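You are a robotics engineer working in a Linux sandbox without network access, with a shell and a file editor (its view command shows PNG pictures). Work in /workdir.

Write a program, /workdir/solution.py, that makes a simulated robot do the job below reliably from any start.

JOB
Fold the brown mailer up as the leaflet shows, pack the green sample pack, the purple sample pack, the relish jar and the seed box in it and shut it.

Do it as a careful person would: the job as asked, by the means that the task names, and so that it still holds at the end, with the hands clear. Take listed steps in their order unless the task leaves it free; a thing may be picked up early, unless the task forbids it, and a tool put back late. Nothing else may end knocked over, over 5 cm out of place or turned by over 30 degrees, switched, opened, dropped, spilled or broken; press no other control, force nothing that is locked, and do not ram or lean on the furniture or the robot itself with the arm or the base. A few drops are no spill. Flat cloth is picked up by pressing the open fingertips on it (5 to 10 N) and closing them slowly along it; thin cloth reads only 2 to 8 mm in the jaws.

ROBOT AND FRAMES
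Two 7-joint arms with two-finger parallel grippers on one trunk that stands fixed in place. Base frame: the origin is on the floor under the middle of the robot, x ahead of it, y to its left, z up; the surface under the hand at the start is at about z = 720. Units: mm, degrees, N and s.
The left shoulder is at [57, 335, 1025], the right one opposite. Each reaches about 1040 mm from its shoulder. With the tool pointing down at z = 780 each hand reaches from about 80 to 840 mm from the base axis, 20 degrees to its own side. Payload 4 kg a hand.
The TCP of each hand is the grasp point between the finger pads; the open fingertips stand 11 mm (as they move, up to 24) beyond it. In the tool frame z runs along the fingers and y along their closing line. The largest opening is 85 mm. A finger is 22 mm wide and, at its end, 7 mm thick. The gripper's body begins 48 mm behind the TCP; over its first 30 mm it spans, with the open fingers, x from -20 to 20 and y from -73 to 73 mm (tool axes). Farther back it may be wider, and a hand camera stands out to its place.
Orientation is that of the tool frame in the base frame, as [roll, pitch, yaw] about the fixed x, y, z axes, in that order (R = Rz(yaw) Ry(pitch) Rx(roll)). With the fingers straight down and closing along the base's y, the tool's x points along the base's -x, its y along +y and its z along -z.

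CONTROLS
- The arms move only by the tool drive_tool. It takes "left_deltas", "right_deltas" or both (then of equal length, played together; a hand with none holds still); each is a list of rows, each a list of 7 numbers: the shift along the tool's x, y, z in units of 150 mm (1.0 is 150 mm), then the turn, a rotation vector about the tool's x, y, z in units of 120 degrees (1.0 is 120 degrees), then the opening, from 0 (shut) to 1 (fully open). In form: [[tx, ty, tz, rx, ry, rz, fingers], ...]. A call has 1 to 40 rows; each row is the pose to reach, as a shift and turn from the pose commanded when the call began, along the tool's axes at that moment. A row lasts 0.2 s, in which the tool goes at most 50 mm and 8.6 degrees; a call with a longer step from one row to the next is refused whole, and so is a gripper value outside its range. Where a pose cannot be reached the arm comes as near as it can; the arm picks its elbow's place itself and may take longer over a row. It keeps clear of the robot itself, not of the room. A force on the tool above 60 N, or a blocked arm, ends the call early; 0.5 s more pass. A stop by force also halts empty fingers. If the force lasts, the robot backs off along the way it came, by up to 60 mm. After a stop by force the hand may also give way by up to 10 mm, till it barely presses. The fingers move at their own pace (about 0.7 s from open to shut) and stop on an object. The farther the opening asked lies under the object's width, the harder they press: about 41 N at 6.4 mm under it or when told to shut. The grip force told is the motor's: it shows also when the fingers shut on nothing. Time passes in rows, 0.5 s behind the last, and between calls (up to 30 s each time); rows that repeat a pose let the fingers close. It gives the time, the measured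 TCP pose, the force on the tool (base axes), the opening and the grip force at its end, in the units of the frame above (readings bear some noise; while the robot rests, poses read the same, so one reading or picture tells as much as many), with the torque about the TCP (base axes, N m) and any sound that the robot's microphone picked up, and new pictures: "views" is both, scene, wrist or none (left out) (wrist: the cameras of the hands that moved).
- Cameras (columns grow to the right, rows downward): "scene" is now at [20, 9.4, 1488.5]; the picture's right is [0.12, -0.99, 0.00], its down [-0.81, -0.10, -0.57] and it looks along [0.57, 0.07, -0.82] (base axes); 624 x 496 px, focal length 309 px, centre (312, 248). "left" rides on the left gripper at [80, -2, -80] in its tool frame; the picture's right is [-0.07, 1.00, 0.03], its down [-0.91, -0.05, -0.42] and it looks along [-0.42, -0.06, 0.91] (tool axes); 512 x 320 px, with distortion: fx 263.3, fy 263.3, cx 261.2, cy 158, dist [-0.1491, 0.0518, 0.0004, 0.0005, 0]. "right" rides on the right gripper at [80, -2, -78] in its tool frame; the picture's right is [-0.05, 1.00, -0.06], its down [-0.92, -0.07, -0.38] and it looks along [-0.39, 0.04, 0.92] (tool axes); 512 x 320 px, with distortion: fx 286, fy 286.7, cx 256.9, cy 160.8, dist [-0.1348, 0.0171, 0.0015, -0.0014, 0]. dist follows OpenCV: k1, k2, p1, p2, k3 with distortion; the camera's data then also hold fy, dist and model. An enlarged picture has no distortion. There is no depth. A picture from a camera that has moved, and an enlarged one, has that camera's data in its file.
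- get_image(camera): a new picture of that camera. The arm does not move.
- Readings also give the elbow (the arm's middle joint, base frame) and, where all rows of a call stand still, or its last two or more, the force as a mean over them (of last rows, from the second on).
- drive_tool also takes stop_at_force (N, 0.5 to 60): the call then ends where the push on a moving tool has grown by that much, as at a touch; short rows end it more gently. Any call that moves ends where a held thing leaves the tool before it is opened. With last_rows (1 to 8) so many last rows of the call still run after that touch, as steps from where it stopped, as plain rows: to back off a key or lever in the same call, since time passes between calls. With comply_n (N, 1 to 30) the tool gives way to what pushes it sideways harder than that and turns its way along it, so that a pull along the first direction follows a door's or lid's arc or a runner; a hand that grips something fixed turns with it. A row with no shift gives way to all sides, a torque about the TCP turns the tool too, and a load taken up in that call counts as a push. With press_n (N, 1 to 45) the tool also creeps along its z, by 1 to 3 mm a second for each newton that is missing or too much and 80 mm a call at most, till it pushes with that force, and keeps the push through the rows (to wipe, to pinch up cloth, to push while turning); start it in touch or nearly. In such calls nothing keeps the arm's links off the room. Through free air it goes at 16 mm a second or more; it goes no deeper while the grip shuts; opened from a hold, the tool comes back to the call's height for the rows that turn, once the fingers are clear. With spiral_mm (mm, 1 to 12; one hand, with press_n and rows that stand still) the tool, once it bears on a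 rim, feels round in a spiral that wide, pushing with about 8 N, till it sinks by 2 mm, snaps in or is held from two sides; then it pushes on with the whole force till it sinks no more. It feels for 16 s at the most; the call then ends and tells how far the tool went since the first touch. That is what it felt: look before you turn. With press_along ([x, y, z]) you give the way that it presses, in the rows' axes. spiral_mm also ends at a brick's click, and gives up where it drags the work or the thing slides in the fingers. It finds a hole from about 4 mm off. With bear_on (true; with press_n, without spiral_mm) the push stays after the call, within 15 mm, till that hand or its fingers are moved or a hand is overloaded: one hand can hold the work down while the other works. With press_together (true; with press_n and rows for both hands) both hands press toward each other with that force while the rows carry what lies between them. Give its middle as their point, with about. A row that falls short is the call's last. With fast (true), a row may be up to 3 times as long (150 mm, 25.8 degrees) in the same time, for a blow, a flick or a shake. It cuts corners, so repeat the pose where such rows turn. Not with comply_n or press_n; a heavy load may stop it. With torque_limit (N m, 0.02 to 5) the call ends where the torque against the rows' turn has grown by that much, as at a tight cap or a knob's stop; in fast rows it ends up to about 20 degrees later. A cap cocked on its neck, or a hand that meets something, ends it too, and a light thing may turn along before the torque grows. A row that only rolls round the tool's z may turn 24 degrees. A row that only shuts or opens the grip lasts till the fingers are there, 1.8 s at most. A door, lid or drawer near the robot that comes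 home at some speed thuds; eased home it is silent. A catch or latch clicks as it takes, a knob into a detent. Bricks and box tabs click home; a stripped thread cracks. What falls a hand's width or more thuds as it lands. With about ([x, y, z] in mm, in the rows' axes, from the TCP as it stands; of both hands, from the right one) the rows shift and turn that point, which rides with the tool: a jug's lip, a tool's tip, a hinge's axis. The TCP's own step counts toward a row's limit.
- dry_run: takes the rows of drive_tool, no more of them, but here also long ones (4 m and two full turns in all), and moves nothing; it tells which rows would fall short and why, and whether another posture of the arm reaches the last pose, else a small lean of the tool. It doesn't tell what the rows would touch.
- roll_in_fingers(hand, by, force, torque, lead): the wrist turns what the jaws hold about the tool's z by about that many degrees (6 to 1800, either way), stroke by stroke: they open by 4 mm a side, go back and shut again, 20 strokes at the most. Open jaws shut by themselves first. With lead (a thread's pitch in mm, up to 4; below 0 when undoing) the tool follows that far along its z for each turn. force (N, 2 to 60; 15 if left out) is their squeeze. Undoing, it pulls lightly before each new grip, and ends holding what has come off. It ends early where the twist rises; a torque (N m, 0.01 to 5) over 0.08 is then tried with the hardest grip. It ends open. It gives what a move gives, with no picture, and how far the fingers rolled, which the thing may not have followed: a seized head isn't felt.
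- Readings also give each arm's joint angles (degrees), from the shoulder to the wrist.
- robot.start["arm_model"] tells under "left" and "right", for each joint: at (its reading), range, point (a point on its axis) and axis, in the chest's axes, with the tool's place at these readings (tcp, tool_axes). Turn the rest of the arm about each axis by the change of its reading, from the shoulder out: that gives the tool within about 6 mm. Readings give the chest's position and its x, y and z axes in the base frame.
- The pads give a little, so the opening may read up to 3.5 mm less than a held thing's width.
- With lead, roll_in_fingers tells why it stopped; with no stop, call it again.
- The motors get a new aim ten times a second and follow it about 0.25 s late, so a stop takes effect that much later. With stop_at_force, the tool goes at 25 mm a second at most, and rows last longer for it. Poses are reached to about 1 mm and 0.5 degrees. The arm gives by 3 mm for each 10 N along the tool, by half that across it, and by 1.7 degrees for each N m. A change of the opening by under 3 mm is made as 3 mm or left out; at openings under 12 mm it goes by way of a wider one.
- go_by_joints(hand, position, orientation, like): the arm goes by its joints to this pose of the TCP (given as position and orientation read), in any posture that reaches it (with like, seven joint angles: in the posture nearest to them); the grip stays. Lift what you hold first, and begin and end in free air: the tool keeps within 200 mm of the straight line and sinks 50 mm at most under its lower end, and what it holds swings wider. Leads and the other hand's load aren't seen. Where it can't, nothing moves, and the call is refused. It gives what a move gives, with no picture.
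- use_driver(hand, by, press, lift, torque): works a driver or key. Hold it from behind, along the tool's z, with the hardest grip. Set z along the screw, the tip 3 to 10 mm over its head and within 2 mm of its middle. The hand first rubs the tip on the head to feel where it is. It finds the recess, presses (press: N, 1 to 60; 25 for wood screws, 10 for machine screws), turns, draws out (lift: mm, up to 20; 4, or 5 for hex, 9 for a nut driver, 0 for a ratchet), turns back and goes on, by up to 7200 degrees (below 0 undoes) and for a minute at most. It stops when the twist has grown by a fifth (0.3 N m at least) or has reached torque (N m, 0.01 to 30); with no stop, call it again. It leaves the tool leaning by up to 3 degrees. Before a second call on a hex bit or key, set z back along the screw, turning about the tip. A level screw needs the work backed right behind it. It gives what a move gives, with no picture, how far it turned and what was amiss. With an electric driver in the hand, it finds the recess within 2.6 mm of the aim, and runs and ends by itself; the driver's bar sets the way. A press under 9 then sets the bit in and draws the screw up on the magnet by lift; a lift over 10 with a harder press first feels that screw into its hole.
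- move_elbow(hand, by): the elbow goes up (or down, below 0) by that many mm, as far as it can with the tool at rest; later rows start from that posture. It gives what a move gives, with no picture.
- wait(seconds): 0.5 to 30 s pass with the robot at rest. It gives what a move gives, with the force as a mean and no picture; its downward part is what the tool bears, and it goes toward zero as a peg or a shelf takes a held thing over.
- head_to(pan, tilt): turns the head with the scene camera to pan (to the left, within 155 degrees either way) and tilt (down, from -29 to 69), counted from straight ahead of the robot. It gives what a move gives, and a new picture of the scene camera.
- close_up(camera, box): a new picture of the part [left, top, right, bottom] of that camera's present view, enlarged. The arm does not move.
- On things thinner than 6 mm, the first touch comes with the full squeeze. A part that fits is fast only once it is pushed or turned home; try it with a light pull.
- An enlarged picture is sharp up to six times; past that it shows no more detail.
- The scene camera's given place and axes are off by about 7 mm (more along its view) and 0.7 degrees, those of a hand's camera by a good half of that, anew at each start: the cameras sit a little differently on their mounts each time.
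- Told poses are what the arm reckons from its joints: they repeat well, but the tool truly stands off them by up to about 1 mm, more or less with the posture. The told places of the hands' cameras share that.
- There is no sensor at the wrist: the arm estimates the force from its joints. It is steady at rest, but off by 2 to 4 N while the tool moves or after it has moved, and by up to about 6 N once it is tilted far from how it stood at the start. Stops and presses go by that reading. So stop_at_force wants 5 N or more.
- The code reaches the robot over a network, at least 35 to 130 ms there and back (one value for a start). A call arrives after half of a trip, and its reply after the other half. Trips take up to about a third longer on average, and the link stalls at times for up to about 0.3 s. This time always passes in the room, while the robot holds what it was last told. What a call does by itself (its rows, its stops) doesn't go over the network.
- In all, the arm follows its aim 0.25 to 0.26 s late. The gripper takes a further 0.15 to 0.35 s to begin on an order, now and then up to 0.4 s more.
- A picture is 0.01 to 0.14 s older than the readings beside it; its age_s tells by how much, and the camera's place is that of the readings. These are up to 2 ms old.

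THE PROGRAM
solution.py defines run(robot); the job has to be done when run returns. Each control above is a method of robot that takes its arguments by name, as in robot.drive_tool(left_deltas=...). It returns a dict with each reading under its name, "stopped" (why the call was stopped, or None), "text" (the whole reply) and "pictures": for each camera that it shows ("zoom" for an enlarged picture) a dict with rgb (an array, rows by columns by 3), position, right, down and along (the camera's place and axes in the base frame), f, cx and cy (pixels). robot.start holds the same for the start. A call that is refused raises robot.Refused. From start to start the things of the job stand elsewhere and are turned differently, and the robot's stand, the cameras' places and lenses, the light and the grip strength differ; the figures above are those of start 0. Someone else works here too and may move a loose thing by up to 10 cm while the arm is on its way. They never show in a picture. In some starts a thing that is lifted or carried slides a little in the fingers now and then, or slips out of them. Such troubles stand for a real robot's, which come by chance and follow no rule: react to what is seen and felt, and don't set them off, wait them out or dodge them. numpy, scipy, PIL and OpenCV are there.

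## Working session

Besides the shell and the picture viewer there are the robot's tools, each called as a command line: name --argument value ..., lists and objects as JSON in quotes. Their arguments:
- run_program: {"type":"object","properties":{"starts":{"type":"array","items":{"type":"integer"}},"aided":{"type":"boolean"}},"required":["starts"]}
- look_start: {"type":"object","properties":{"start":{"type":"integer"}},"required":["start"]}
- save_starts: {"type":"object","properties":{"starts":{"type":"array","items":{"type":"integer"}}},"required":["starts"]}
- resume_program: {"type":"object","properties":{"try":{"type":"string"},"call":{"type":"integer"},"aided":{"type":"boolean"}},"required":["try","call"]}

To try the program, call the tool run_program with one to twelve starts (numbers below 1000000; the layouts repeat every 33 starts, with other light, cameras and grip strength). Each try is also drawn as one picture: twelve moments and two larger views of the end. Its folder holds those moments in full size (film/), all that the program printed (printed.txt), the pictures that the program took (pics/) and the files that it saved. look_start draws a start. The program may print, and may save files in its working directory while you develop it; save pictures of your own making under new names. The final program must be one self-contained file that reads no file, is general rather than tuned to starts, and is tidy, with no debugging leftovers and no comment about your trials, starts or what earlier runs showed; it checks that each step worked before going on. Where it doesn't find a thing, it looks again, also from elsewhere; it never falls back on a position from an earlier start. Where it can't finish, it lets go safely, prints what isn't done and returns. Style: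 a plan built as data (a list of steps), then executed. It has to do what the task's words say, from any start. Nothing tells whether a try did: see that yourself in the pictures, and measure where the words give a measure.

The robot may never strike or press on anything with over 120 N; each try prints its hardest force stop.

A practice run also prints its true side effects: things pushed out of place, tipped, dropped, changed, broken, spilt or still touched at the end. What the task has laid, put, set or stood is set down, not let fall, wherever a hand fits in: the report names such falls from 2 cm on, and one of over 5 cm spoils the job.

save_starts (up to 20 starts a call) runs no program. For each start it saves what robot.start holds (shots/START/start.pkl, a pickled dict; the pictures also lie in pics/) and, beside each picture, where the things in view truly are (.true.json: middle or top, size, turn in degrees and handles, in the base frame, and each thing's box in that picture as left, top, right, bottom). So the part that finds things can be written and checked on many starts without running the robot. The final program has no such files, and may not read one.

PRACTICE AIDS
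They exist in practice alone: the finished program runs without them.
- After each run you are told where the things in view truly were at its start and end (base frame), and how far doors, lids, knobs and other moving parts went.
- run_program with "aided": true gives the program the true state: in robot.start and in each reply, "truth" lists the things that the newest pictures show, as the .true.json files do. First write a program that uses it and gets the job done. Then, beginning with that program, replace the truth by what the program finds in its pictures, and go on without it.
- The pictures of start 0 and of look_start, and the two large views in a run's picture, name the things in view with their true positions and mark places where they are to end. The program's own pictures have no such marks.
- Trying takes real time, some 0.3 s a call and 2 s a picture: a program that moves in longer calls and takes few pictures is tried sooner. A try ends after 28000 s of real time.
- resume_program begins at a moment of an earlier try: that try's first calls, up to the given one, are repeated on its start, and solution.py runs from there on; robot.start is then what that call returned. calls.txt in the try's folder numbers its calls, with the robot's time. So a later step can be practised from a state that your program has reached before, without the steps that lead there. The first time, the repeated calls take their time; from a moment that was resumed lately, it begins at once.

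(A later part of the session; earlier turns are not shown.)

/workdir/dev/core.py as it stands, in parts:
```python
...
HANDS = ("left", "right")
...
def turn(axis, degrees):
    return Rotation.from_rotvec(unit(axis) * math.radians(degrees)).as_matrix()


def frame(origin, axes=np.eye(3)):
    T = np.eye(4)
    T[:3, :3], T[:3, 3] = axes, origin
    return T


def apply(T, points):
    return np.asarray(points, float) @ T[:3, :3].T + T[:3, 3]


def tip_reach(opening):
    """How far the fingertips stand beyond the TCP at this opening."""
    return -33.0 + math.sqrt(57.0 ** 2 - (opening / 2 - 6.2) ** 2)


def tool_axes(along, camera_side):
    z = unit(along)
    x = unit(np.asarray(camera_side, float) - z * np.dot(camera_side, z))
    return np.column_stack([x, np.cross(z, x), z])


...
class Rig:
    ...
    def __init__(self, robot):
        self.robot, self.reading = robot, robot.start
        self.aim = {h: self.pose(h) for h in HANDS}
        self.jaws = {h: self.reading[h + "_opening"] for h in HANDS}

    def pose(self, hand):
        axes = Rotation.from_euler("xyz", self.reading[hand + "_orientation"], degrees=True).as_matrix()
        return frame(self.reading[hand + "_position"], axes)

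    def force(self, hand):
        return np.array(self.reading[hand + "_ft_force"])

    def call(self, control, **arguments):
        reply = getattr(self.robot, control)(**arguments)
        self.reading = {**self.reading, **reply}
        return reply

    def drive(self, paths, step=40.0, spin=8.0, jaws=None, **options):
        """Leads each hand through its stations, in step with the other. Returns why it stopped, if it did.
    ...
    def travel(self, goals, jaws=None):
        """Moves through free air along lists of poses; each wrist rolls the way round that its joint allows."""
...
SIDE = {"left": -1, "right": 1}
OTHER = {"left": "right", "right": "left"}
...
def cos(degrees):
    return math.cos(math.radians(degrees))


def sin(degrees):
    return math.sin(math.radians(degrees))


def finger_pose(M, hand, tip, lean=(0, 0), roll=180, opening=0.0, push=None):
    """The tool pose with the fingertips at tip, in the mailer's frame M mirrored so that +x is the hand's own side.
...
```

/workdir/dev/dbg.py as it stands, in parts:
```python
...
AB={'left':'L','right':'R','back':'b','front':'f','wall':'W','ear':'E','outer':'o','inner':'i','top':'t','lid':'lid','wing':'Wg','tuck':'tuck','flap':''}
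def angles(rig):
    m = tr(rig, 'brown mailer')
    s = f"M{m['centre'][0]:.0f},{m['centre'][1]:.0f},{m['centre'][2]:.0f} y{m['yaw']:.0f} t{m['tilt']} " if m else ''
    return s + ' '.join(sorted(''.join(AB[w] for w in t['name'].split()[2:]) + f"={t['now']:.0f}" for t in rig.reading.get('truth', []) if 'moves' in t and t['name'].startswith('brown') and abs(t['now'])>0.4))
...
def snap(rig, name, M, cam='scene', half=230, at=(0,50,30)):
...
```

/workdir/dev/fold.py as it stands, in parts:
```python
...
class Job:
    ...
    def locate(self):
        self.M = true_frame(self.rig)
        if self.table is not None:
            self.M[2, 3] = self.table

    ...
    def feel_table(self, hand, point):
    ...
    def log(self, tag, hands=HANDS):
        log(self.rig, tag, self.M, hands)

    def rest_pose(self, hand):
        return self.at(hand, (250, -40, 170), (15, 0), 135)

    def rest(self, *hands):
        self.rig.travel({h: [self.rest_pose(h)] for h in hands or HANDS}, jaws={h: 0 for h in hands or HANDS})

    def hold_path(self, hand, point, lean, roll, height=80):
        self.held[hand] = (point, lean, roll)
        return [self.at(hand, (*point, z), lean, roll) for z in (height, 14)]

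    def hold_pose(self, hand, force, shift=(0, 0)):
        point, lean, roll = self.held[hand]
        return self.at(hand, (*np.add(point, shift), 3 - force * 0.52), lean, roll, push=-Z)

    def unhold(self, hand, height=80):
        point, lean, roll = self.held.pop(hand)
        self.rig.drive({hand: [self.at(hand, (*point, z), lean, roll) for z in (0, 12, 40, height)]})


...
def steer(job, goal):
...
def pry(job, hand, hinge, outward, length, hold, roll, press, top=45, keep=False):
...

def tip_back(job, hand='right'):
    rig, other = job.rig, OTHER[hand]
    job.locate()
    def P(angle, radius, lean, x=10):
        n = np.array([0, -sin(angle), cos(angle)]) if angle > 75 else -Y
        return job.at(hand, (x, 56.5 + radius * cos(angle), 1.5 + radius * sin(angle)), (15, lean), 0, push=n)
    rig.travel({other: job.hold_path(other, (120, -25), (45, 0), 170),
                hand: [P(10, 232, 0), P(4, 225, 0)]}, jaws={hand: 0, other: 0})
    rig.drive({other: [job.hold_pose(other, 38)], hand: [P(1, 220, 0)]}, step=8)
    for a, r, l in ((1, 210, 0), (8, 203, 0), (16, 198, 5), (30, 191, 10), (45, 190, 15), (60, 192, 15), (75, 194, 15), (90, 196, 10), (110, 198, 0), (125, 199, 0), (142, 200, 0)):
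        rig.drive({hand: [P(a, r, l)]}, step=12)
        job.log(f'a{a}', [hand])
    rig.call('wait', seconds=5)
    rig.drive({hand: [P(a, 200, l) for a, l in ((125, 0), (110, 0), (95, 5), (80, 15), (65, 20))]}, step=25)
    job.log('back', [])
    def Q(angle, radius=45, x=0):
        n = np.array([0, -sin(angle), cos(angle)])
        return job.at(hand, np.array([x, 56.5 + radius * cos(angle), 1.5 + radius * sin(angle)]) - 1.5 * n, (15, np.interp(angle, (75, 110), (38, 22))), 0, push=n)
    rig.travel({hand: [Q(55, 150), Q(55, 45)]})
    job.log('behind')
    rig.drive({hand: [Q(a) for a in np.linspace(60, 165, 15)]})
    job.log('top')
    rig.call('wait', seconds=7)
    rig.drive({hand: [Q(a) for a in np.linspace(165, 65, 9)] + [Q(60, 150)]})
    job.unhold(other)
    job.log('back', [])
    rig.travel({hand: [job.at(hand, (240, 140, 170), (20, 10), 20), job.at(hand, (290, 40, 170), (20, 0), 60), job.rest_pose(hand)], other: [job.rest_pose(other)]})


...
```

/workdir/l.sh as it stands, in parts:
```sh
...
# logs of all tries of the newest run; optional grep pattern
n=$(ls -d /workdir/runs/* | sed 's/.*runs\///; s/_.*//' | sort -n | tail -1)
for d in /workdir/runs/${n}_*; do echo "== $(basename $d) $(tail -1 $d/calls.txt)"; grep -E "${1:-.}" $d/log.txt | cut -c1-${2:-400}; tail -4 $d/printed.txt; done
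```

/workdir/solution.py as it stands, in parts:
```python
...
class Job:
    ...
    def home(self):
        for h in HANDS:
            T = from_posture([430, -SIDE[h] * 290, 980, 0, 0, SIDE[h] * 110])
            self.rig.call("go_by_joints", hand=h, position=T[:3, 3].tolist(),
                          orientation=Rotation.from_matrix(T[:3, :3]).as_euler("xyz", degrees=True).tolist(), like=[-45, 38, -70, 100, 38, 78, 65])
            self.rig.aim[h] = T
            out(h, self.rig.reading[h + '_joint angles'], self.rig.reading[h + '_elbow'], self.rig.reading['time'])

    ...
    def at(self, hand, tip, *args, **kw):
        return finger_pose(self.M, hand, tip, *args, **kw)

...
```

View /tmp/t1.png

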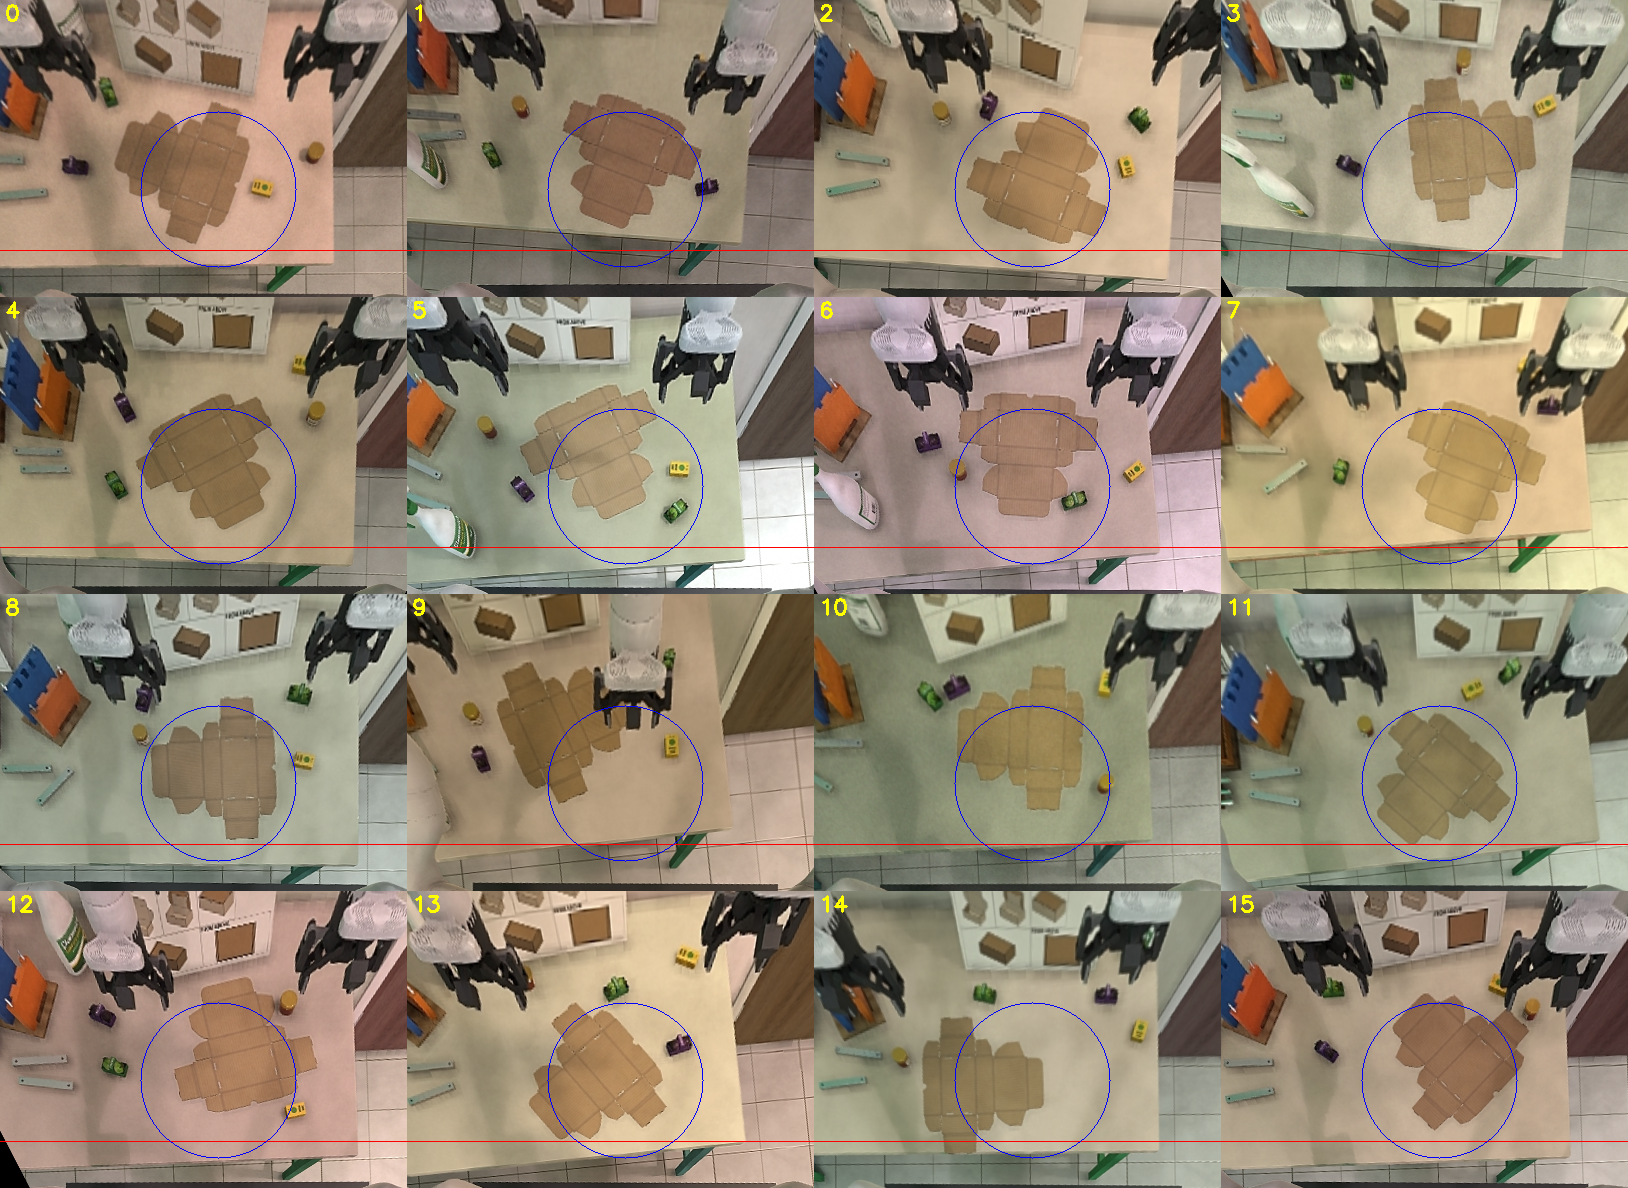

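View /tmp/t.png

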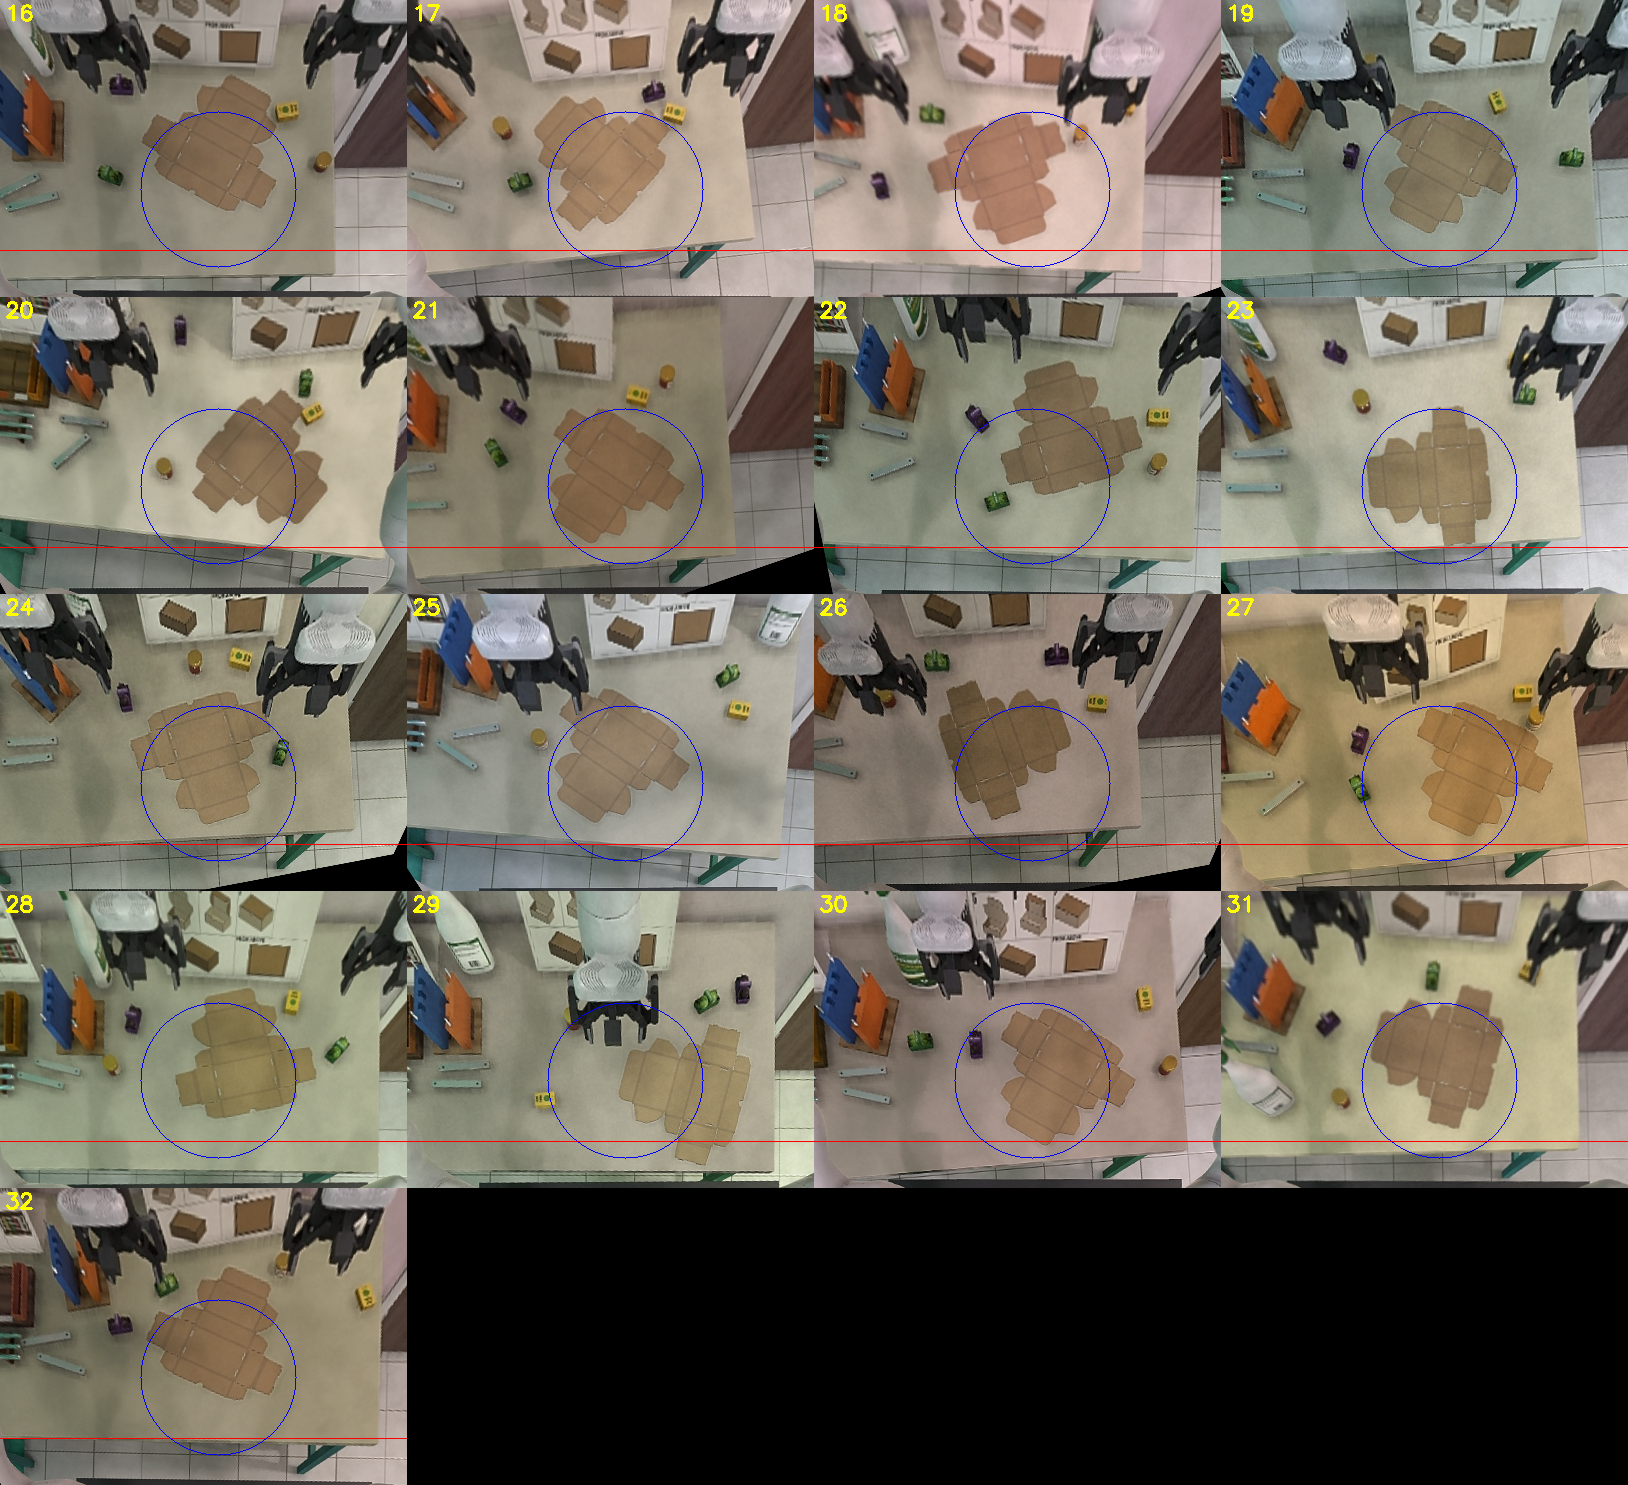

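```bash
cd /workdir && cat > dev/model.py <<'EOF'


# The mailer, flat, in its own frame: the origin is on the table under the middle of the base, x runs
# to the right along the base and y toward the lid. A panel is (parent, a point of its hinge, the way
# it extends from the hinge, its outline).
CARD = 3.0


def both_sides(half):
    return half + [(-x, y) for x, y in reversed(half)]


def make_panels():
    ear = [(96.5, 59.5), (143, 59.5), (146.5, 63), (146.5, 96), (123, 110), (96.5, 111.5)]
    wing = [(87.5, 117), (100, 121), (112, 130.5), (124, 144.5), (135, 162), (135, 199), (87.5, 216.5)]
    panels = {
        "base": (None, (0, 0), (0, 1), both_sides([(98, -56.5), (98, 56.5)])),
        "front wall": ("base", (0, -56.5), (0, -1), both_sides([(96.5, -114), (96.5, -56.5)])),
        "back wall": ("base", (0, 56.5), (0, 1), both_sides([(96.5, 56.5), (96.5, 114.5)])),
        "lid": ("back wall", (0, 114.5), (0, 1), both_sides([(87.5, 114.5), (87.5, 224.2)])),
        "tuck flap": ("lid", (0, 224.2), (0, 1), both_sides([(82.5, 224.2), (82.5, 255.5), (80, 265.5), (72.5, 273), (62.5, 275.5)])),
    }
    for hand, s in SIDE.items():
        for name, parent, hinge, outline in (
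                ("front ear", "front wall", 95, [(x, -y) for x, y in reversed(ear)]),
                ("back ear", "back wall", 95, ear),
                ("lid wing", "lid", 87, wing),
                ("outer wall", "base", 98.2, [(98.2, -58), (156.3, -58), (156.3, 58), (98.2, 58)]),
                ("wall top", hand + " outer wall", 156.3, [(156.3, -54), (163.1, -54), (163.1, 54), (156.3, 54)]),
                ("inner wall", hand + " wall top", 163.1, [(163.1, -54), (217.5, -51), (217.5, 51), (163.1, 54)])):
            panels[f"{hand} {name}"] = (parent, (s * hinge, 0), (s, 0), [(s * x, y) for x, y in outline][::s])
    return panels


PANELS = make_panels()


def panel_frames(angles):
    """For each panel, the motion that takes it from where it lies in the flat blank to where these angles put it."""
    frames = {"base": np.eye(4)}
    for name, (parent, hinge, outward, _) in PANELS.items():
        if parent:
            pivot, axes = np.array([*hinge, CARD / 2]), turn((outward[1], -outward[0], 0), angles.get(name, 0))
            frames[name] = frames[parent] @ frame(pivot - axes @ pivot, axes)
    return frames
EOF
cat > dev/fake.py <<'EOF'
"""kinematic stand-in for the robot: reports joint margins and clearances per call"""
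import sys, pickle, inspect, numpy as np
from scipy.spatial.transform import Rotation as R
from scipy.spatial import cKDTree
sys.path.insert(0,'/workdir')
import solution as S
S.out=lambda *a: print(*a) if a and a[0]=='STOP' else None
S.log=lambda *a,**k:None; S.snap=lambda *a,**k:None
st=pickle.load(open('/workdir/shots/2/start.pkl','rb'))
def box(x0,x1,y0,y1,d0,d1,s=5):
    g=[np.linspace(a,b,max(2,int(abs(b-a)/s)+1)) for a,b in ((x0,x1),(y0,y1),(d0,d1))]
    P=np.stack(np.meshgrid(*g,indexing='ij'),-1); m=np.ones(P.shape[:3],bool); m[1:-1,1:-1,1:-1]=False
    return P[m]
def cyl(r,d0,d1): return np.array([(r*np.cos(a),r*np.sin(a),d) for d in np.arange(d0,d1,8) for a in np.linspace(0,6.28,28)])
_c={}
def cloud(o):
    o=round(o/3)*3
    if o in _c: return _c[o]
    b=S.tip_reach(0)-S.tip_reach(o); h=o/2
    tip=[box(-11,11,h,h+6.5,b,b+6,3),box(-11,11,h,h+12.5,b+8,b+37,4)]
    body=[box(-13 if d<60 else -17,13 if d<60 else 17,h if d<70 else 0,np.interp(d,(38+b,46+b,85),(h+12.5,h+30,62)),d,d+1) for d in np.arange(40+b,86,4)]
    body+=[box(-20,20,0,np.interp(d,(90,125),(62,40)),d,d+1,8) for d in range(90,125,8)]
    mir=lambda L:np.vstack(L+[p*[1,-1,1] for p in L])
    body=np.vstack([mir(body),box(-55,-20,-18,18,107,150,8),box(62,97,-13,13,105,140,7),box(20,70,-13,13,125,150,8),cyl(38,125,170),cyl(46,170,380),box(0,80,-48,48,165,195,10)])
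    _c[o]=[p*[1,1,-1]+[0,0,S.tip_reach(0)] for p in (mir(tip),body)]
    return _c[o]
def panel_gap(name,T,P):
    q=S.apply(np.linalg.inv(T),P); o=np.array(S.PANELS[name][3],float); e=np.roll(o,-1,0)-o
    n=np.c_[e[:,1],-e[:,0]]/np.linalg.norm(e,axis=1)[:,None]
    a=(q[:,:2]@n.T-(o*n).sum(1)).max(1); b=abs(q[:,2]-1.5)-1.5
    return np.hypot(np.maximum(a,0),np.maximum(b,0)).min()
class Arm:
    def __init__(s,m):
        s.at=np.array(m['at']); s.p=np.array(m['point'])+[0,0,1025]; s.a=np.array(m['axis']); s.lim=np.array(m['range'])
        s.T=S.frame(np.array(m['tcp'])+[0,0,1025],R.from_matrix(np.array(m['tool_axes']).T).as_matrix()); s.q=s.at.copy()
    def fk(s):
        T=np.eye(4); P=[];A=[]
        for p,a,d in zip(s.p,s.a,s.q-s.at):
            P.append(S.apply(T,p)); A.append(T[:3,:3]@a); r=S.turn(a,d); T=T@S.frame(p-r@p,r)
        return T@s.T,np.array(P),np.array(A)
    def ik(s,G,n=6):
        for _ in range(n):
            T,P,A=s.fk(); e=np.r_[(G-T)[:3,3]/300,R.from_matrix(G[:3,:3]@T[:3,:3].T).as_rotvec()]
            if abs(e).max()<2e-3: break
            J=np.c_[np.cross(A,T[:3,3]-P)/300,A].T
            s.q=s.q+np.clip(np.degrees(J.T@np.linalg.solve(J@J.T+1e-3*np.eye(6),e)),-15,15); s.q[3]=max(s.q[3],2)
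        s.G=G
class Fake:
    class Refused(Exception): pass
    def __init__(s):
        s.arm={h:Arm(st['arm_model'][h]) for h in S.HANDS}; s.open={h:85 for h in S.HANDS}; s.t=0; s.job=None
        for a in s.arm.values(): a.G=a.T
        s.start={**st,**s.reply()}
    def reply(s):
        d={'stopped':None,'text':'','time':s.t}
        for h,a in s.arm.items():
            d.update({h+'_position':a.G[:3,3],h+'_orientation':R.from_matrix(a.G[:3,:3]).as_euler('xyz',degrees=True),h+'_opening':s.open[h],h+'_ft_force':[0,0,0],h+'_joint angles':a.q,h+'_elbow':0})
        return d
    def wait(s,seconds): s.t+=seconds; return s.reply()
    def go_by_joints(s,hand,position,orientation,like):
        s.arm[hand].q=np.array(like,float); s.arm[hand].ik(S.frame(position,R.from_euler('xyz',orientation,degrees=True).as_matrix()),40); return s.reply()
    def drive_tool(s,**k):
        rows={h:k[h+'_deltas'] for h in S.HANDS if h+'_deltas' in k}; G0={h:s.arm[h].G for h in rows}; W={}; job=s.job
        def note(key,v,i):
            if key not in W or v<W[key][0]: W[key]=(v,i)
        F=S.panel_frames(job.angles); n=len(next(iter(rows.values())))
        for i in range(n):
            for h in rows:
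                r=np.array(rows[h][i]); a=s.arm[h]; a.ik(G0[h]@S.frame(r[:3]*150,R.from_rotvec(r[3:6]*120,degrees=True).as_matrix())); s.open[h]=r[6]*85
                m=np.minimum(a.q-a.lim[:,0],a.lim[:,1]-a.q)
                for j in range(7):
                    if m[j]<8: note(f'{h[0]}J{j+1}',m[j],i)
                w=np.linalg.norm(S.apply(a.G,(0,0,-310))-a.p[1])
                if w>722: note(f'{h[0]}far',735-w,i)
            C={h:[S.apply(np.linalg.inv(job.M)@s.arm[h].G,c) for c in cloud(s.open[h])] for h in S.HANDS}
            d=cKDTree(np.vstack(C['left'])).query(np.vstack(C['right'])[::3],distance_upper_bound=40)[0].min()
            if d<30: note('hands',d,i)
            for h in rows:
                if C[h][1][:,2].min()<6: note(f'{h[0]}table',C[h][1][:,2].min(),i)
                for nm,T in F.items():
                    for part,c,lim in zip('TB',C[h],(3,6)):
                        g=panel_gap(nm,T,c)
                        if g<lim: note(f"{h[0]}{part}:{''.join(S.AB.get(w,w) for w in nm.split())}",g,i)
        s.t+=n*.2+.5
        if W:
            f=[f'{x.function}:{x.lineno}' for x in inspect.stack(0) if x.filename.endswith('solution.py') and x.function not in('call','drive','travel','run')]
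            print(f'{s.t:.0f}s','<'.join(f[:2]),f'n{n}',' '.join(f'{k}={v:.0f}@{i}' for k,(v,i) in W.items()))
        return s.reply()
def make(x=505,y=0,yaw=-90,**angles):
    f=Fake(); job=S.Job(f); f.job=job; job.M=S.frame((x,y,720),S.turn(S.Z,yaw)); job.locate=lambda *a,**k:None; job.angles={}
    job.home(); return job
EOF
cat > b.sh <<'EOF'
#!/bin/bash
cd /workdir; cat dev/core.py dev/model.py dev/dbg.py "$@" > solution.py; python3 -m py_compile solution.py
EOF
```

```text
(no output)
```

```bash
cd /workdir && ls -la dev/*.py && cat b.sh && tail -5 dev/fake.py && sed -n 1,75p dev/fold.py
```

```text
-rw-r--r-- 1 agent agent 6771 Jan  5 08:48 dev/core.py
-rw-r--r-- 1 agent agent 2684 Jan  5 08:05 dev/dbg.py
-rw-r--r-- 1 agent agent  945 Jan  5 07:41 dev/e1.py
-rw-r--r-- 1 agent agent 1746 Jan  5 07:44 dev/e2.py
-rw-r--r-- 1 agent agent 1550 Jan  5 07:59 dev/e3.py
-rw-r--r-- 1 agent agent  586 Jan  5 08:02 dev/e4.py
-rw-r--r-- 1 agent agent 2495 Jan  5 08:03 dev/e5.py
-rw-r--r-- 1 agent agent 1598 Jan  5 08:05 dev/e6.py
-rw-r--r-- 1 agent agent 5461 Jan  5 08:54 dev/fake.py
-rw-r--r-- 1 agent agent 9581 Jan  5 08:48 dev/fold.py
-rw-r--r-- 1 agent agent 2289 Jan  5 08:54 dev/model.py
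-rw-r--r-- 1 agent agent  788 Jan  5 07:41 dev/mont.py
-rw-r--r-- 1 agent agent  973 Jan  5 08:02 dev/mosaic.py
-rw-r--r-- 1 agent agent 1079 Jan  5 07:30 dev/survey.py
-rw-r--r-- 1 agent agent 1114 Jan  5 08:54 dev/tops.py
-rw-r--r-- 1 agent agent  530 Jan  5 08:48 dev/x.py
#!/bin/bash
cd /workdir; cat dev/core.py dev/model.py dev/dbg.py "$@" > solution.py; python3 -m py_compile solution.py
            print(f'{s.t:.0f}s','<'.join(f[:2]),f'n{n}',' '.join(f'{k}={v:.0f}@{i}' for k,(v,i) in W.items()))
        return s.reply()
def make(x=505,y=0,yaw=-90,**angles):
    f=Fake(); job=S.Job(f); f.job=job; job.M=S.frame((x,y,720),S.turn(S.Z,yaw)); job.locate=lambda *a,**k:None; job.angles={}
    job.home(); return job

GIVE_ACROSS, GIVE_DOWN = 0.65, 0.43
SHOULDER = {"left": np.array([57.0, 335, 1025]), "right": np.array([57.0, -335, 1025])}
ARM_REACH, HAND_LENGTH = 715.0, 334.0
MIDDLE = np.array([0, 45.0, 0])


def wrap(degrees, period=360):
    return (degrees + period / 2) % period - period / 2


def yaw_of(M):
    return math.degrees(math.atan2(M[1, 0], M[0, 0]))


def reaching(hand, tip):
    """The most upright finger direction with which that hand reaches the point, and its lean."""
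    away = unit((tip - SHOULDER[hand]) * [1, 1, 0])
    for lean in range(0, 70):
        along = sin(lean) * away - cos(lean) * Z
        if np.linalg.norm(tip - HAND_LENGTH * along - SHOULDER[hand]) < ARM_REACH:
            break
    return along, lean


class Job:
    def __init__(self, robot):
        self.rig = Rig(robot)
        self.M = self.table = None
        self.held = {}

    def locate(self):
        self.M = true_frame(self.rig)
        if self.table is not None:
            self.M[2, 3] = self.table

    def tip(self, hand):
        return apply(self.rig.pose(hand), Z * tip_reach(self.rig.reading[hand + "_opening"]))

    def home(self):
        for h in HANDS:
            T = from_posture([430, -SIDE[h] * 290, 980, 0, 0, SIDE[h] * 110])
            self.rig.call("go_by_joints", hand=h, position=T[:3, 3].tolist(),
                          orientation=Rotation.from_matrix(T[:3, :3]).as_euler("xyz", degrees=True).tolist(), like=[-45, 38, -70, 100, 38, 78, 65])
            self.rig.aim[h] = T
            out(h, self.rig.reading[h + '_joint angles'], self.rig.reading[h + '_elbow'], self.rig.reading['time'])

    def feel_table(self, hand, point):
        rig = self.rig
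        rig.travel({hand: [self.at(hand, (*point, z), (0, 0), 110) for z in (80, 15)]}, jaws={hand: 0})
        rig.drive({hand: [self.at(hand, (*point, -10), (0, 0), 110)]}, step=2, stop_at_force=6)
        self.table = self.tip(hand)[2] - 3
        out('table', self.table, self.M[2, 3], rig.force(hand))
        self.M[2, 3] = self.table
        rig.drive({hand: [self.at(hand, (*point, 80), (0, 0), 110)]})

    def at(self, hand, tip, *args, **kw):
        return finger_pose(self.M, hand, tip, *args, **kw)

    def log(self, tag, hands=HANDS):
        log(self.rig, tag, self.M, hands)

    def rest_pose(self, hand):
        return self.at(hand, (250, -40, 170), (15, 0), 135)

    def rest(self, *hands):
        self.rig.travel({h: [self.rest_pose(h)] for h in hands or HANDS}, jaws={h: 0 for h in hands or HANDS})

    def hold_path(self, hand, point, lean, roll, height=80):
        self.held[hand] = (point, lean, roll)
        return [self.at(hand, (*point, z), lean, roll) for z in (height, 14)]

    def hold_pose(self, hand, force, shift=(0, 0)):
        point, lean, roll = self.held[hand]
        return self.at(hand, (*np.add(point, shift), 3 - force * 0.52), lean, roll, push=-Z)
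```

```bash
cd /workdir && python3 - <<'EOF'
s=open('dev/fold.py').read()
a=s.index("def tip_back(")
s=s[:a]+'''def raise_back(job, hand='right'):
    rig, other = job.rig, OTHER[hand]
    job.locate()
    def P(angle, radius, lean, x=10):
        n = np.array([0, -sin(angle), cos(angle)]) if angle > 75 else -Y
        return job.at(hand, (x, 56.5 + radius * cos(angle), 1.5 + radius * sin(angle)), (15, lean), 0, push=n)
    rig.travel({other: job.hold_path(other, (145, -25), (45, 0), 170),
                hand: [P(10, 232, 0), P(4, 225, 0)]}, jaws={hand: 0, other: 0})
    rig.drive({other: [job.hold_pose(other, 38)], hand: [P(1, 220, 0)]}, step=8)
    rig.drive({hand: [P(*s) for s in ((1, 210, 0), (8, 203, 0), (16, 198, 5), (30, 191, 10), (45, 190, 15), (60, 192, 15),
                                      (75, 194, 15), (90, 196, 10), (110, 198, 0), (125, 199, 0), (142, 200, 0))]}, step=14)
    job.log('over', [hand])
    rig.call('wait', seconds=5)
    job.angles['back wall'] = 72
    rig.drive({hand: [P(a, 200, l) for a, l in ((125, 0), (110, 0), (95, 5), (80, 15), (62, 20))]}, step=30)
    def Q(angle, radius=45, x=-10):
        n = np.array([0, -sin(angle), cos(angle)])
        return job.at(hand, np.array([x, 56.5 + radius * cos(angle), 1.5 + radius * sin(angle)]) - 1.5 * n, (15, 23), 0, push=n)
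    rig.travel({hand: [job.at(hand, (0, 150, 40), (15, 20), 0)]})
    job.log('behind')
    rig.drive({hand: [Q(a) for a in np.linspace(60, 165, 15)]}, step=15)
    job.log('top')
    rig.call('wait', seconds=7)
    job.log('top', [hand])
    job.angles['back wall'] = 88
    rig.drive({hand: [Q(a) for a in np.linspace(165, 65, 9)] + [job.at(hand, (20, 125, 70), (15, 15), 0), job.at(hand, (230, 125, 120), (15, 5), 0)]})
    job.unhold(other)
    job.log('back', [])
    rig.travel({hand: [job.at(hand, (280, 40, 170), (20, 0), 60), job.rest_pose(hand)], other: [job.rest_pose(other)]})


def shove(job, goal):
    rig = job.rig
    job.locate()
    P = lambda M, h, z, slack=0: finger_pose(M, h, (161.5, -64.5 - slack, z), (0, 0), 90)
    rig.travel({h: [P(job.M, h, z, 8) for z in (80, 12)] for h in HANDS})
    rig.drive({h: [P(job.M, h, 4, 8), P(job.M, h, -1, 8), P(job.M, h, -1), P(goal, h, -1), P(goal, h, -1), P(goal, h, 0, 5), P(goal, h, 80, 8)] for h in HANDS}, step=15)
    job.locate()
    job.log('shoved', [])
    job.rest()


def raise_front(job, top=165):
    rig, hand, other = job.rig, 'right', 'left'
    def P(angle, radius=45):
        n = np.array([0, sin(angle), cos(angle)])
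        return job.at(hand, np.array([55, -56.5 - radius * cos(angle), 1.5 + radius * sin(angle)]) - 1.5 * n, (20, np.interp(angle, (20, 110), (0, -15))), 180, push=n if angle > 70 else Y)
    rig.travel({hand: [P(15, 72), P(6, 65)]})
    rig.drive({hand: [P(a) for a in np.linspace(8, top, 22)]}, step=8)
    job.log('top')
    rig.call('wait', seconds=7)
    job.log('top', [hand])
    job.angles['front wall'] = 88
    rig.drive({hand: [P(a) for a in np.linspace(top, 65, 9)] + [P(60, 100)]})
    job.unhold(other)
    job.log('front', [])
    job.rest()


def grip_pose(job, hand, z, opening=3):
    return job.at(hand, (42, -56.5, z), (22, 0), 90, opening)


def grip_front(job, hand):
    rig = job.rig
    rig.travel({hand: [grip_pose(job, hand, z) for z in (110, 70, 26)]}, jaws={hand: 30})
    rig.drive({hand: [(grip_pose(job, hand, 26), 0)]})
    rig.drive({hand: [grip_pose(job, hand, 18)]}, step=4)
    job.log('gripped', [hand])


def ungrip_front(job, hand):
    rig = job.rig
    rig.drive({hand: [grip_pose(job, hand, 26)]}, step=4)
    rig.drive({hand: [(grip_pose(job, hand, 26), 25)]})
    rig.drive({hand: [grip_pose(job, hand, 110)]})


def fold_ear(job, hand, back, top=168):
    """back: +1 for the back ear, -1 for the front one"""
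    rig = job.rig
    lean = (42, -10) if back > 0 else (25, 0)
    def P(angle, radius=38, z=26):
        u = np.array([cos(angle), -back * sin(angle), 0])
        n = np.array([-sin(angle), -back * cos(angle), 0])
        return job.at(hand, np.array([95, back * 58.5, z]) + radius * u - 1.5 * n, lean, 180, push=n)
    rig.travel({hand: [job.at(hand, (190, 0, 70), lean, 180), job.at(hand, (180, back * 95, 40), lean, 180), P(-30)]})
    rig.drive({hand: [P(a) for a in np.linspace(-20, top, 19)]}, step=10)
    job.log('ear top', [hand])
    rig.drive({hand: [P(a) for a in np.linspace(top, 93, 6)]}, step=15)
    job.log('ear held', [hand])
    rig.call('wait', seconds=8)
    job.angles[f"{hand} {'back' if back > 0 else 'front'} ear"] = 90
    rig.drive({hand: [P(70), P(50), job.at(hand, (190, 0, 70), lean, 180)]})
    job.log('ear', [])


def fold_ears(job, hand):
    job.locate()
    grip_front(job, OTHER[hand])
    fold_ear(job, hand, 1)
    fold_ear(job, hand, -1)
    ungrip_front(job, OTHER[hand])
    job.rest()


def roll_side(job, hand, press=16):
    rig = job.rig
    job.locate()
    grip_front(job, OTHER[hand])
    def edge(angle, radius, offset=(0, 0, 0)):
        return job.at(hand, np.array([163.1 + radius * cos(angle), -29, radius * sin(angle)]) + offset, (0, 0), 150, push=-X)
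    rig.travel({hand: [edge(0, 68, 80 * Z), edge(0, 68, 10 * Z)]}, jaws={hand: 0})
    rig.drive({hand: [edge(0, 64, -2.5 * Z)]}, step=6)
    brace = grip_pose(job, OTHER[hand], 18)
    brace[:3, 3] += job.M[:3, 0] * SIDE[hand] * press * 0.7
    rig.drive({hand: [edge(0, 57.4 - press, -2.5 * Z)], OTHER[hand]: [brace]}, step=4)
    job.log('push')
    rig.drive({hand: [edge(a, 57.4, -X * press) for a in range(0, 55, 3)]})
    job.log('lifted', [hand])
    rig.drive({hand: [edge(50, 64), edge(35, 80)], OTHER[hand]: [grip_pose(job, OTHER[hand], 18)]}, step=15)
    job.angles[hand + ' inner wall'] = 28
    job.log('pried', [])

    def inner_tip(x, z, lean, opening):
        return job.at(hand, np.array([x, -8, z]) + (opening / 2 + 3.25) * np.array([cos(lean), 0, -sin(lean)]), (lean, -6), 180, opening), opening
    def on_wall(outer, top, inner, lean, opening):
        F = panel_frames({'right outer wall': outer, 'right wall top': top, 'right inner wall': inner})['right inner wall']
        x, _, z = apply(F, (163.1 + 38, 0, -3.25))
        return inner_tip(x, z, lean, opening)
    rig.travel({hand: [inner_tip(240, 30, 10, 0)[0], inner_tip(232, 6, 10, 0)[0]]})
    for s in (inner_tip(212, 12, 10, 0), inner_tip(198, 38, 10, 0), inner_tip(176, 58, 15, 0), on_wall(32, 15, 52, 20, 0), on_wall(46, 15, 55, 25, 0),
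              on_wall(60, 15, 55, 30, 25), on_wall(75, 15, 55, 30, 48), on_wall(90, 15, 55, 30, 48), on_wall(90, 30, 60, 28, 46), on_wall(90, 45, 68, 20, 42),
              on_wall(90, 60, 75, 10, 35), on_wall(90, 80, 80, 0, 22), on_wall(90, 90, 90, 0, 10)):
        rig.drive({hand: [s]}, step=6, spin=4)
        job.log('roll', [hand])
    rig.drive({hand: [(s[0], 0)]})
    job.log('squeezed')
    rig.call('wait', seconds=3)
    job.angles.update({f'{hand} {p}': 90 for p in ('outer wall', 'wall top', 'inner wall')})
    rig.drive({hand: [(s[0], 30)]})
    job.log('opened', [hand])
    rig.drive({hand: [job.at(hand, (95, -15, 100), (0, -6), 180)]})
    ungrip_front(job, OTHER[hand])
    job.log('side', [])
    job.rest()
'''
s=s.replace("self.held = {}","self.held, self.angles = {}, {}")
open('dev/fold.py','w').write(s)
EOF
cat > dev/x.py <<'EOF'
def run(robot):
    job = Job(robot); job.locate(); job.home()
    job.feel_table('right', (0, 0))
    steer(job, frame((425, -20, job.M[2, 3]), turn(Z, -90)))
    job.rest()
    part1(job)
    shove(job, frame((505, 0, job.M[2, 3]), turn(Z, -90)))
    part2(job)
def part1(job):
    pry(job, 'right', (45, 224.2), (0, 1), 51.3, ((-40, 135), (35, 0), 170), 0, 15, 54)
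    job.angles['tuck flap'] = 30
    raise_back(job)
def part2(job):
    pry(job, 'right', (45, -56.5), (0, -1), 57.5, ((0, 10), (30, -5), 180), 180, 17, keep=True)
    job.angles['front wall'] = 20
    raise_front(job)
    snap(job.rig, 'a', job.M)
    fold_ears(job, 'right')
    fold_ears(job, 'left')
    snap(job.rig, 'b', job.M)
    roll_side(job, 'right')
    snap(job.rig, 'c', job.M)
    roll_side(job, 'left')
    snap(job.rig, 'd', job.M)
EOF
./b.sh dev/fold.py dev/x.py
cat > /tmp/f.py <<'EOF'
import sys; sys.path.insert(0,'/workdir/dev')
from fake import *
job=make(425,-20); job.rest(); S.part1(job); S.shove(job,job.M)
job.M=S.frame((505,0,720),S.turn(S.Z,-90)); job.rest(); S.part2(job)
EOF
time python3 /tmp/f.py
```

```text
6s pry:380<part1:548 n19 rfar=10@16
7s pry:382<part1:548 n4 lT:lid=0@0 lB:lid=3@3
9s pry:383<part1:548 n6 lT:lid=0@0 lB:lid=3@0 rT:tuck=0@1
13s pry:385<part1:548 n19 rT:tuck=0@0
14s pry:387<part1:548 n4 lT:lid=0@0 lB:lid=3@0
16s unhold:333<pry:389 n4 lT:lid=0@0
19s raise_back:401<part1:550 n4 lT:LoW=0@0 lT:LWt=0@1 lT:LiW=0@1 ltable=-1@3 lB:LiW=0@3
27s raise_back:402<part1:550 n40 rT:tuck=0@0
35s raise_back:407<part1:550 n12 rT:tuck=0@8
41s raise_back:413<part1:550 n18 rB:lid=0@1 rB:tuck=0@2 rT:bW=0@5 rT:lid=0@5
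52s raise_back:418<part1:550 n17 rB:bW=4@0 rB:lid=0@0 rB:tuck=0@0 rT:bW=0@4 rT:lid=0@3
53s unhold:333<raise_back:419 n4 lT:LoW=0@0 lT:LWt=0@0 lT:LiW=0@0
62s shove:429 n12 lT:LoW=0@2 rT:RoW=0@2
67s pry:380<part2:552 n9 lB:tuck=0@5 hands=30@7 lB:lid=1@8 lB:LlidWg=5@8
68s pry:382<part2:552 n4 hands=29@1 lT:base=0@0 lB:lid=0@3 lB:LlidWg=4@3
70s pry:383<part2:552 n6 hands=24@5 lT:base=0@0 lB:lid=2@0 lB:LlidWg=6@0 rT:fW=0@1
74s pry:385<part2:552 n16 hands=25@0 rT:fW=0@0
75s pry:387<part2:552 n4 hands=26@0 lT:base=0@0 lB:lid=0@1 lB:LlidWg=4@2
82s raise_front:441<part2:554 n24 rT:fW=0@1 hands=25@23
91s raise_front:446<part2:554 n11 hands=25@0 rT:fW=0@4
92s unhold:333<raise_front:447 n4 lT:base=0@0 lB:lid=1@0 lB:LlidWg=5@0 lB:tuck=0@3
94s rest:321<raise_front:449 n7 lB:tuck=0@0
97s grip_front:459<fold_ears:492 n1 lT:fW=0@0 lB:fW=0@0
98s grip_front:460<fold_ears:492 n2 lT:fW=0@0 lB:fW=0@1
101s fold_ear:479<fold_ears:493 n12 rB:RlidWg=0@11
105s fold_ear:480<fold_ears:493 n19 rB:RlidWg=0@17 rT:RbE=0@2
107s fold_ear:482<fold_ears:493 n6 rB:RlidWg=0@0
123s fold_ear:480<fold_ears:494 n19 rT:RfE=0@2
135s ungrip_front:466<fold_ears:495 n2 lT:fW=0@0 lB:fW=0@0
141s grip_front:459<fold_ears:492 n1 rT:fW=0@0 rB:fW=0@0
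142s grip_front:460<fold_ears:492 n2 rT:fW=0@0 rB:fW=0@1
145s fold_ear:479<fold_ears:493 n12 lB:LlidWg=0@11
149s fold_ear:480<fold_ears:493 n19 lB:LlidWg=0@17 lT:LbE=0@2
151s fold_ear:482<fold_ears:493 n6 lB:LlidWg=0@0
167s fold_ear:480<fold_ears:494 n19 lT:LfE=0@2
179s ungrip_front:466<fold_ears:495 n2 rT:fW=0@0 rB:fW=0@0
185s grip_front:459<roll_side:502 n1 lT:fW=0@0 lB:fW=0@0
186s grip_front:460<roll_side:502 n2 lT:fW=0@0 lB:fW=0@1
191s roll_side:509<part2:559 n6 lT:fW=0@0 lB:fW=0@0 rT:RiW=0@2
195s roll_side:511<part2:559 n19 rT:RiW=0@0
196s roll_side:513<part2:559 n4 lT:fW=0@0 lB:fW=0@0
199s roll_side:527<part2:559 n4 rT:RiW=0@2
200s roll_side:527<part2:559 n5 rT:RiW=0@0
210s roll_side:527<part2:559 n2 rT:RfE=2@1
211s roll_side:527<part2:559 n3 rT:RfE=2@1
212s roll_side:527<part2:559 n3 rT:RfE=2@2
213s roll_side:527<part2:559 n2 rT:RfE=3@0
214s roll_side:529<part2:559 n1 rT:RfE=0@0 rT:RbE=3@0
218s roll_side:535<part2:559 n2 hands=25@0
219s ungrip_front:466<roll_side:536 n2 lT:fW=0@0 lB:fW=0@0
221s ungrip_front:468<roll_side:536 n3 hands=24@0
226s grip_front:459<roll_side:502 n1 rT:fW=0@0 rB:fW=0@0
227s grip_front:460<roll_side:502 n2 rT:fW=0@0 rB:fW=0@1
231s roll_side:509<part2:561 n6 lT:LiW=0@2 rT:fW=0@0 rB:fW=0@0
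235s roll_side:511<part2:561 n19 lT:LiW=0@0
236s roll_side:513<part2:561 n4 rT:fW=0@0 rB:fW=0@0
239s roll_side:527<part2:561 n4 lT:LiW=0@2
241s roll_side:527<part2:561 n5 lT:LiW=0@0
250s roll_side:527<part2:561 n2 lT:LfE=2@1
251s roll_side:527<part2:561 n3 lT:LfE=2@1
253s roll_side:527<part2:561 n3 lT:LfE=2@2
253s roll_side:527<part2:561 n2 lT:LfE=3@0
254s roll_side:529<part2:561 n1 lT:LfE=0@0 lT:LbE=3@0
260s ungrip_front:466<roll_side:536 n2 rT:fW=0@0 rB:fW=0@0
real	0m8.767s
user	0m8.439s
sys	0m0.434s
```

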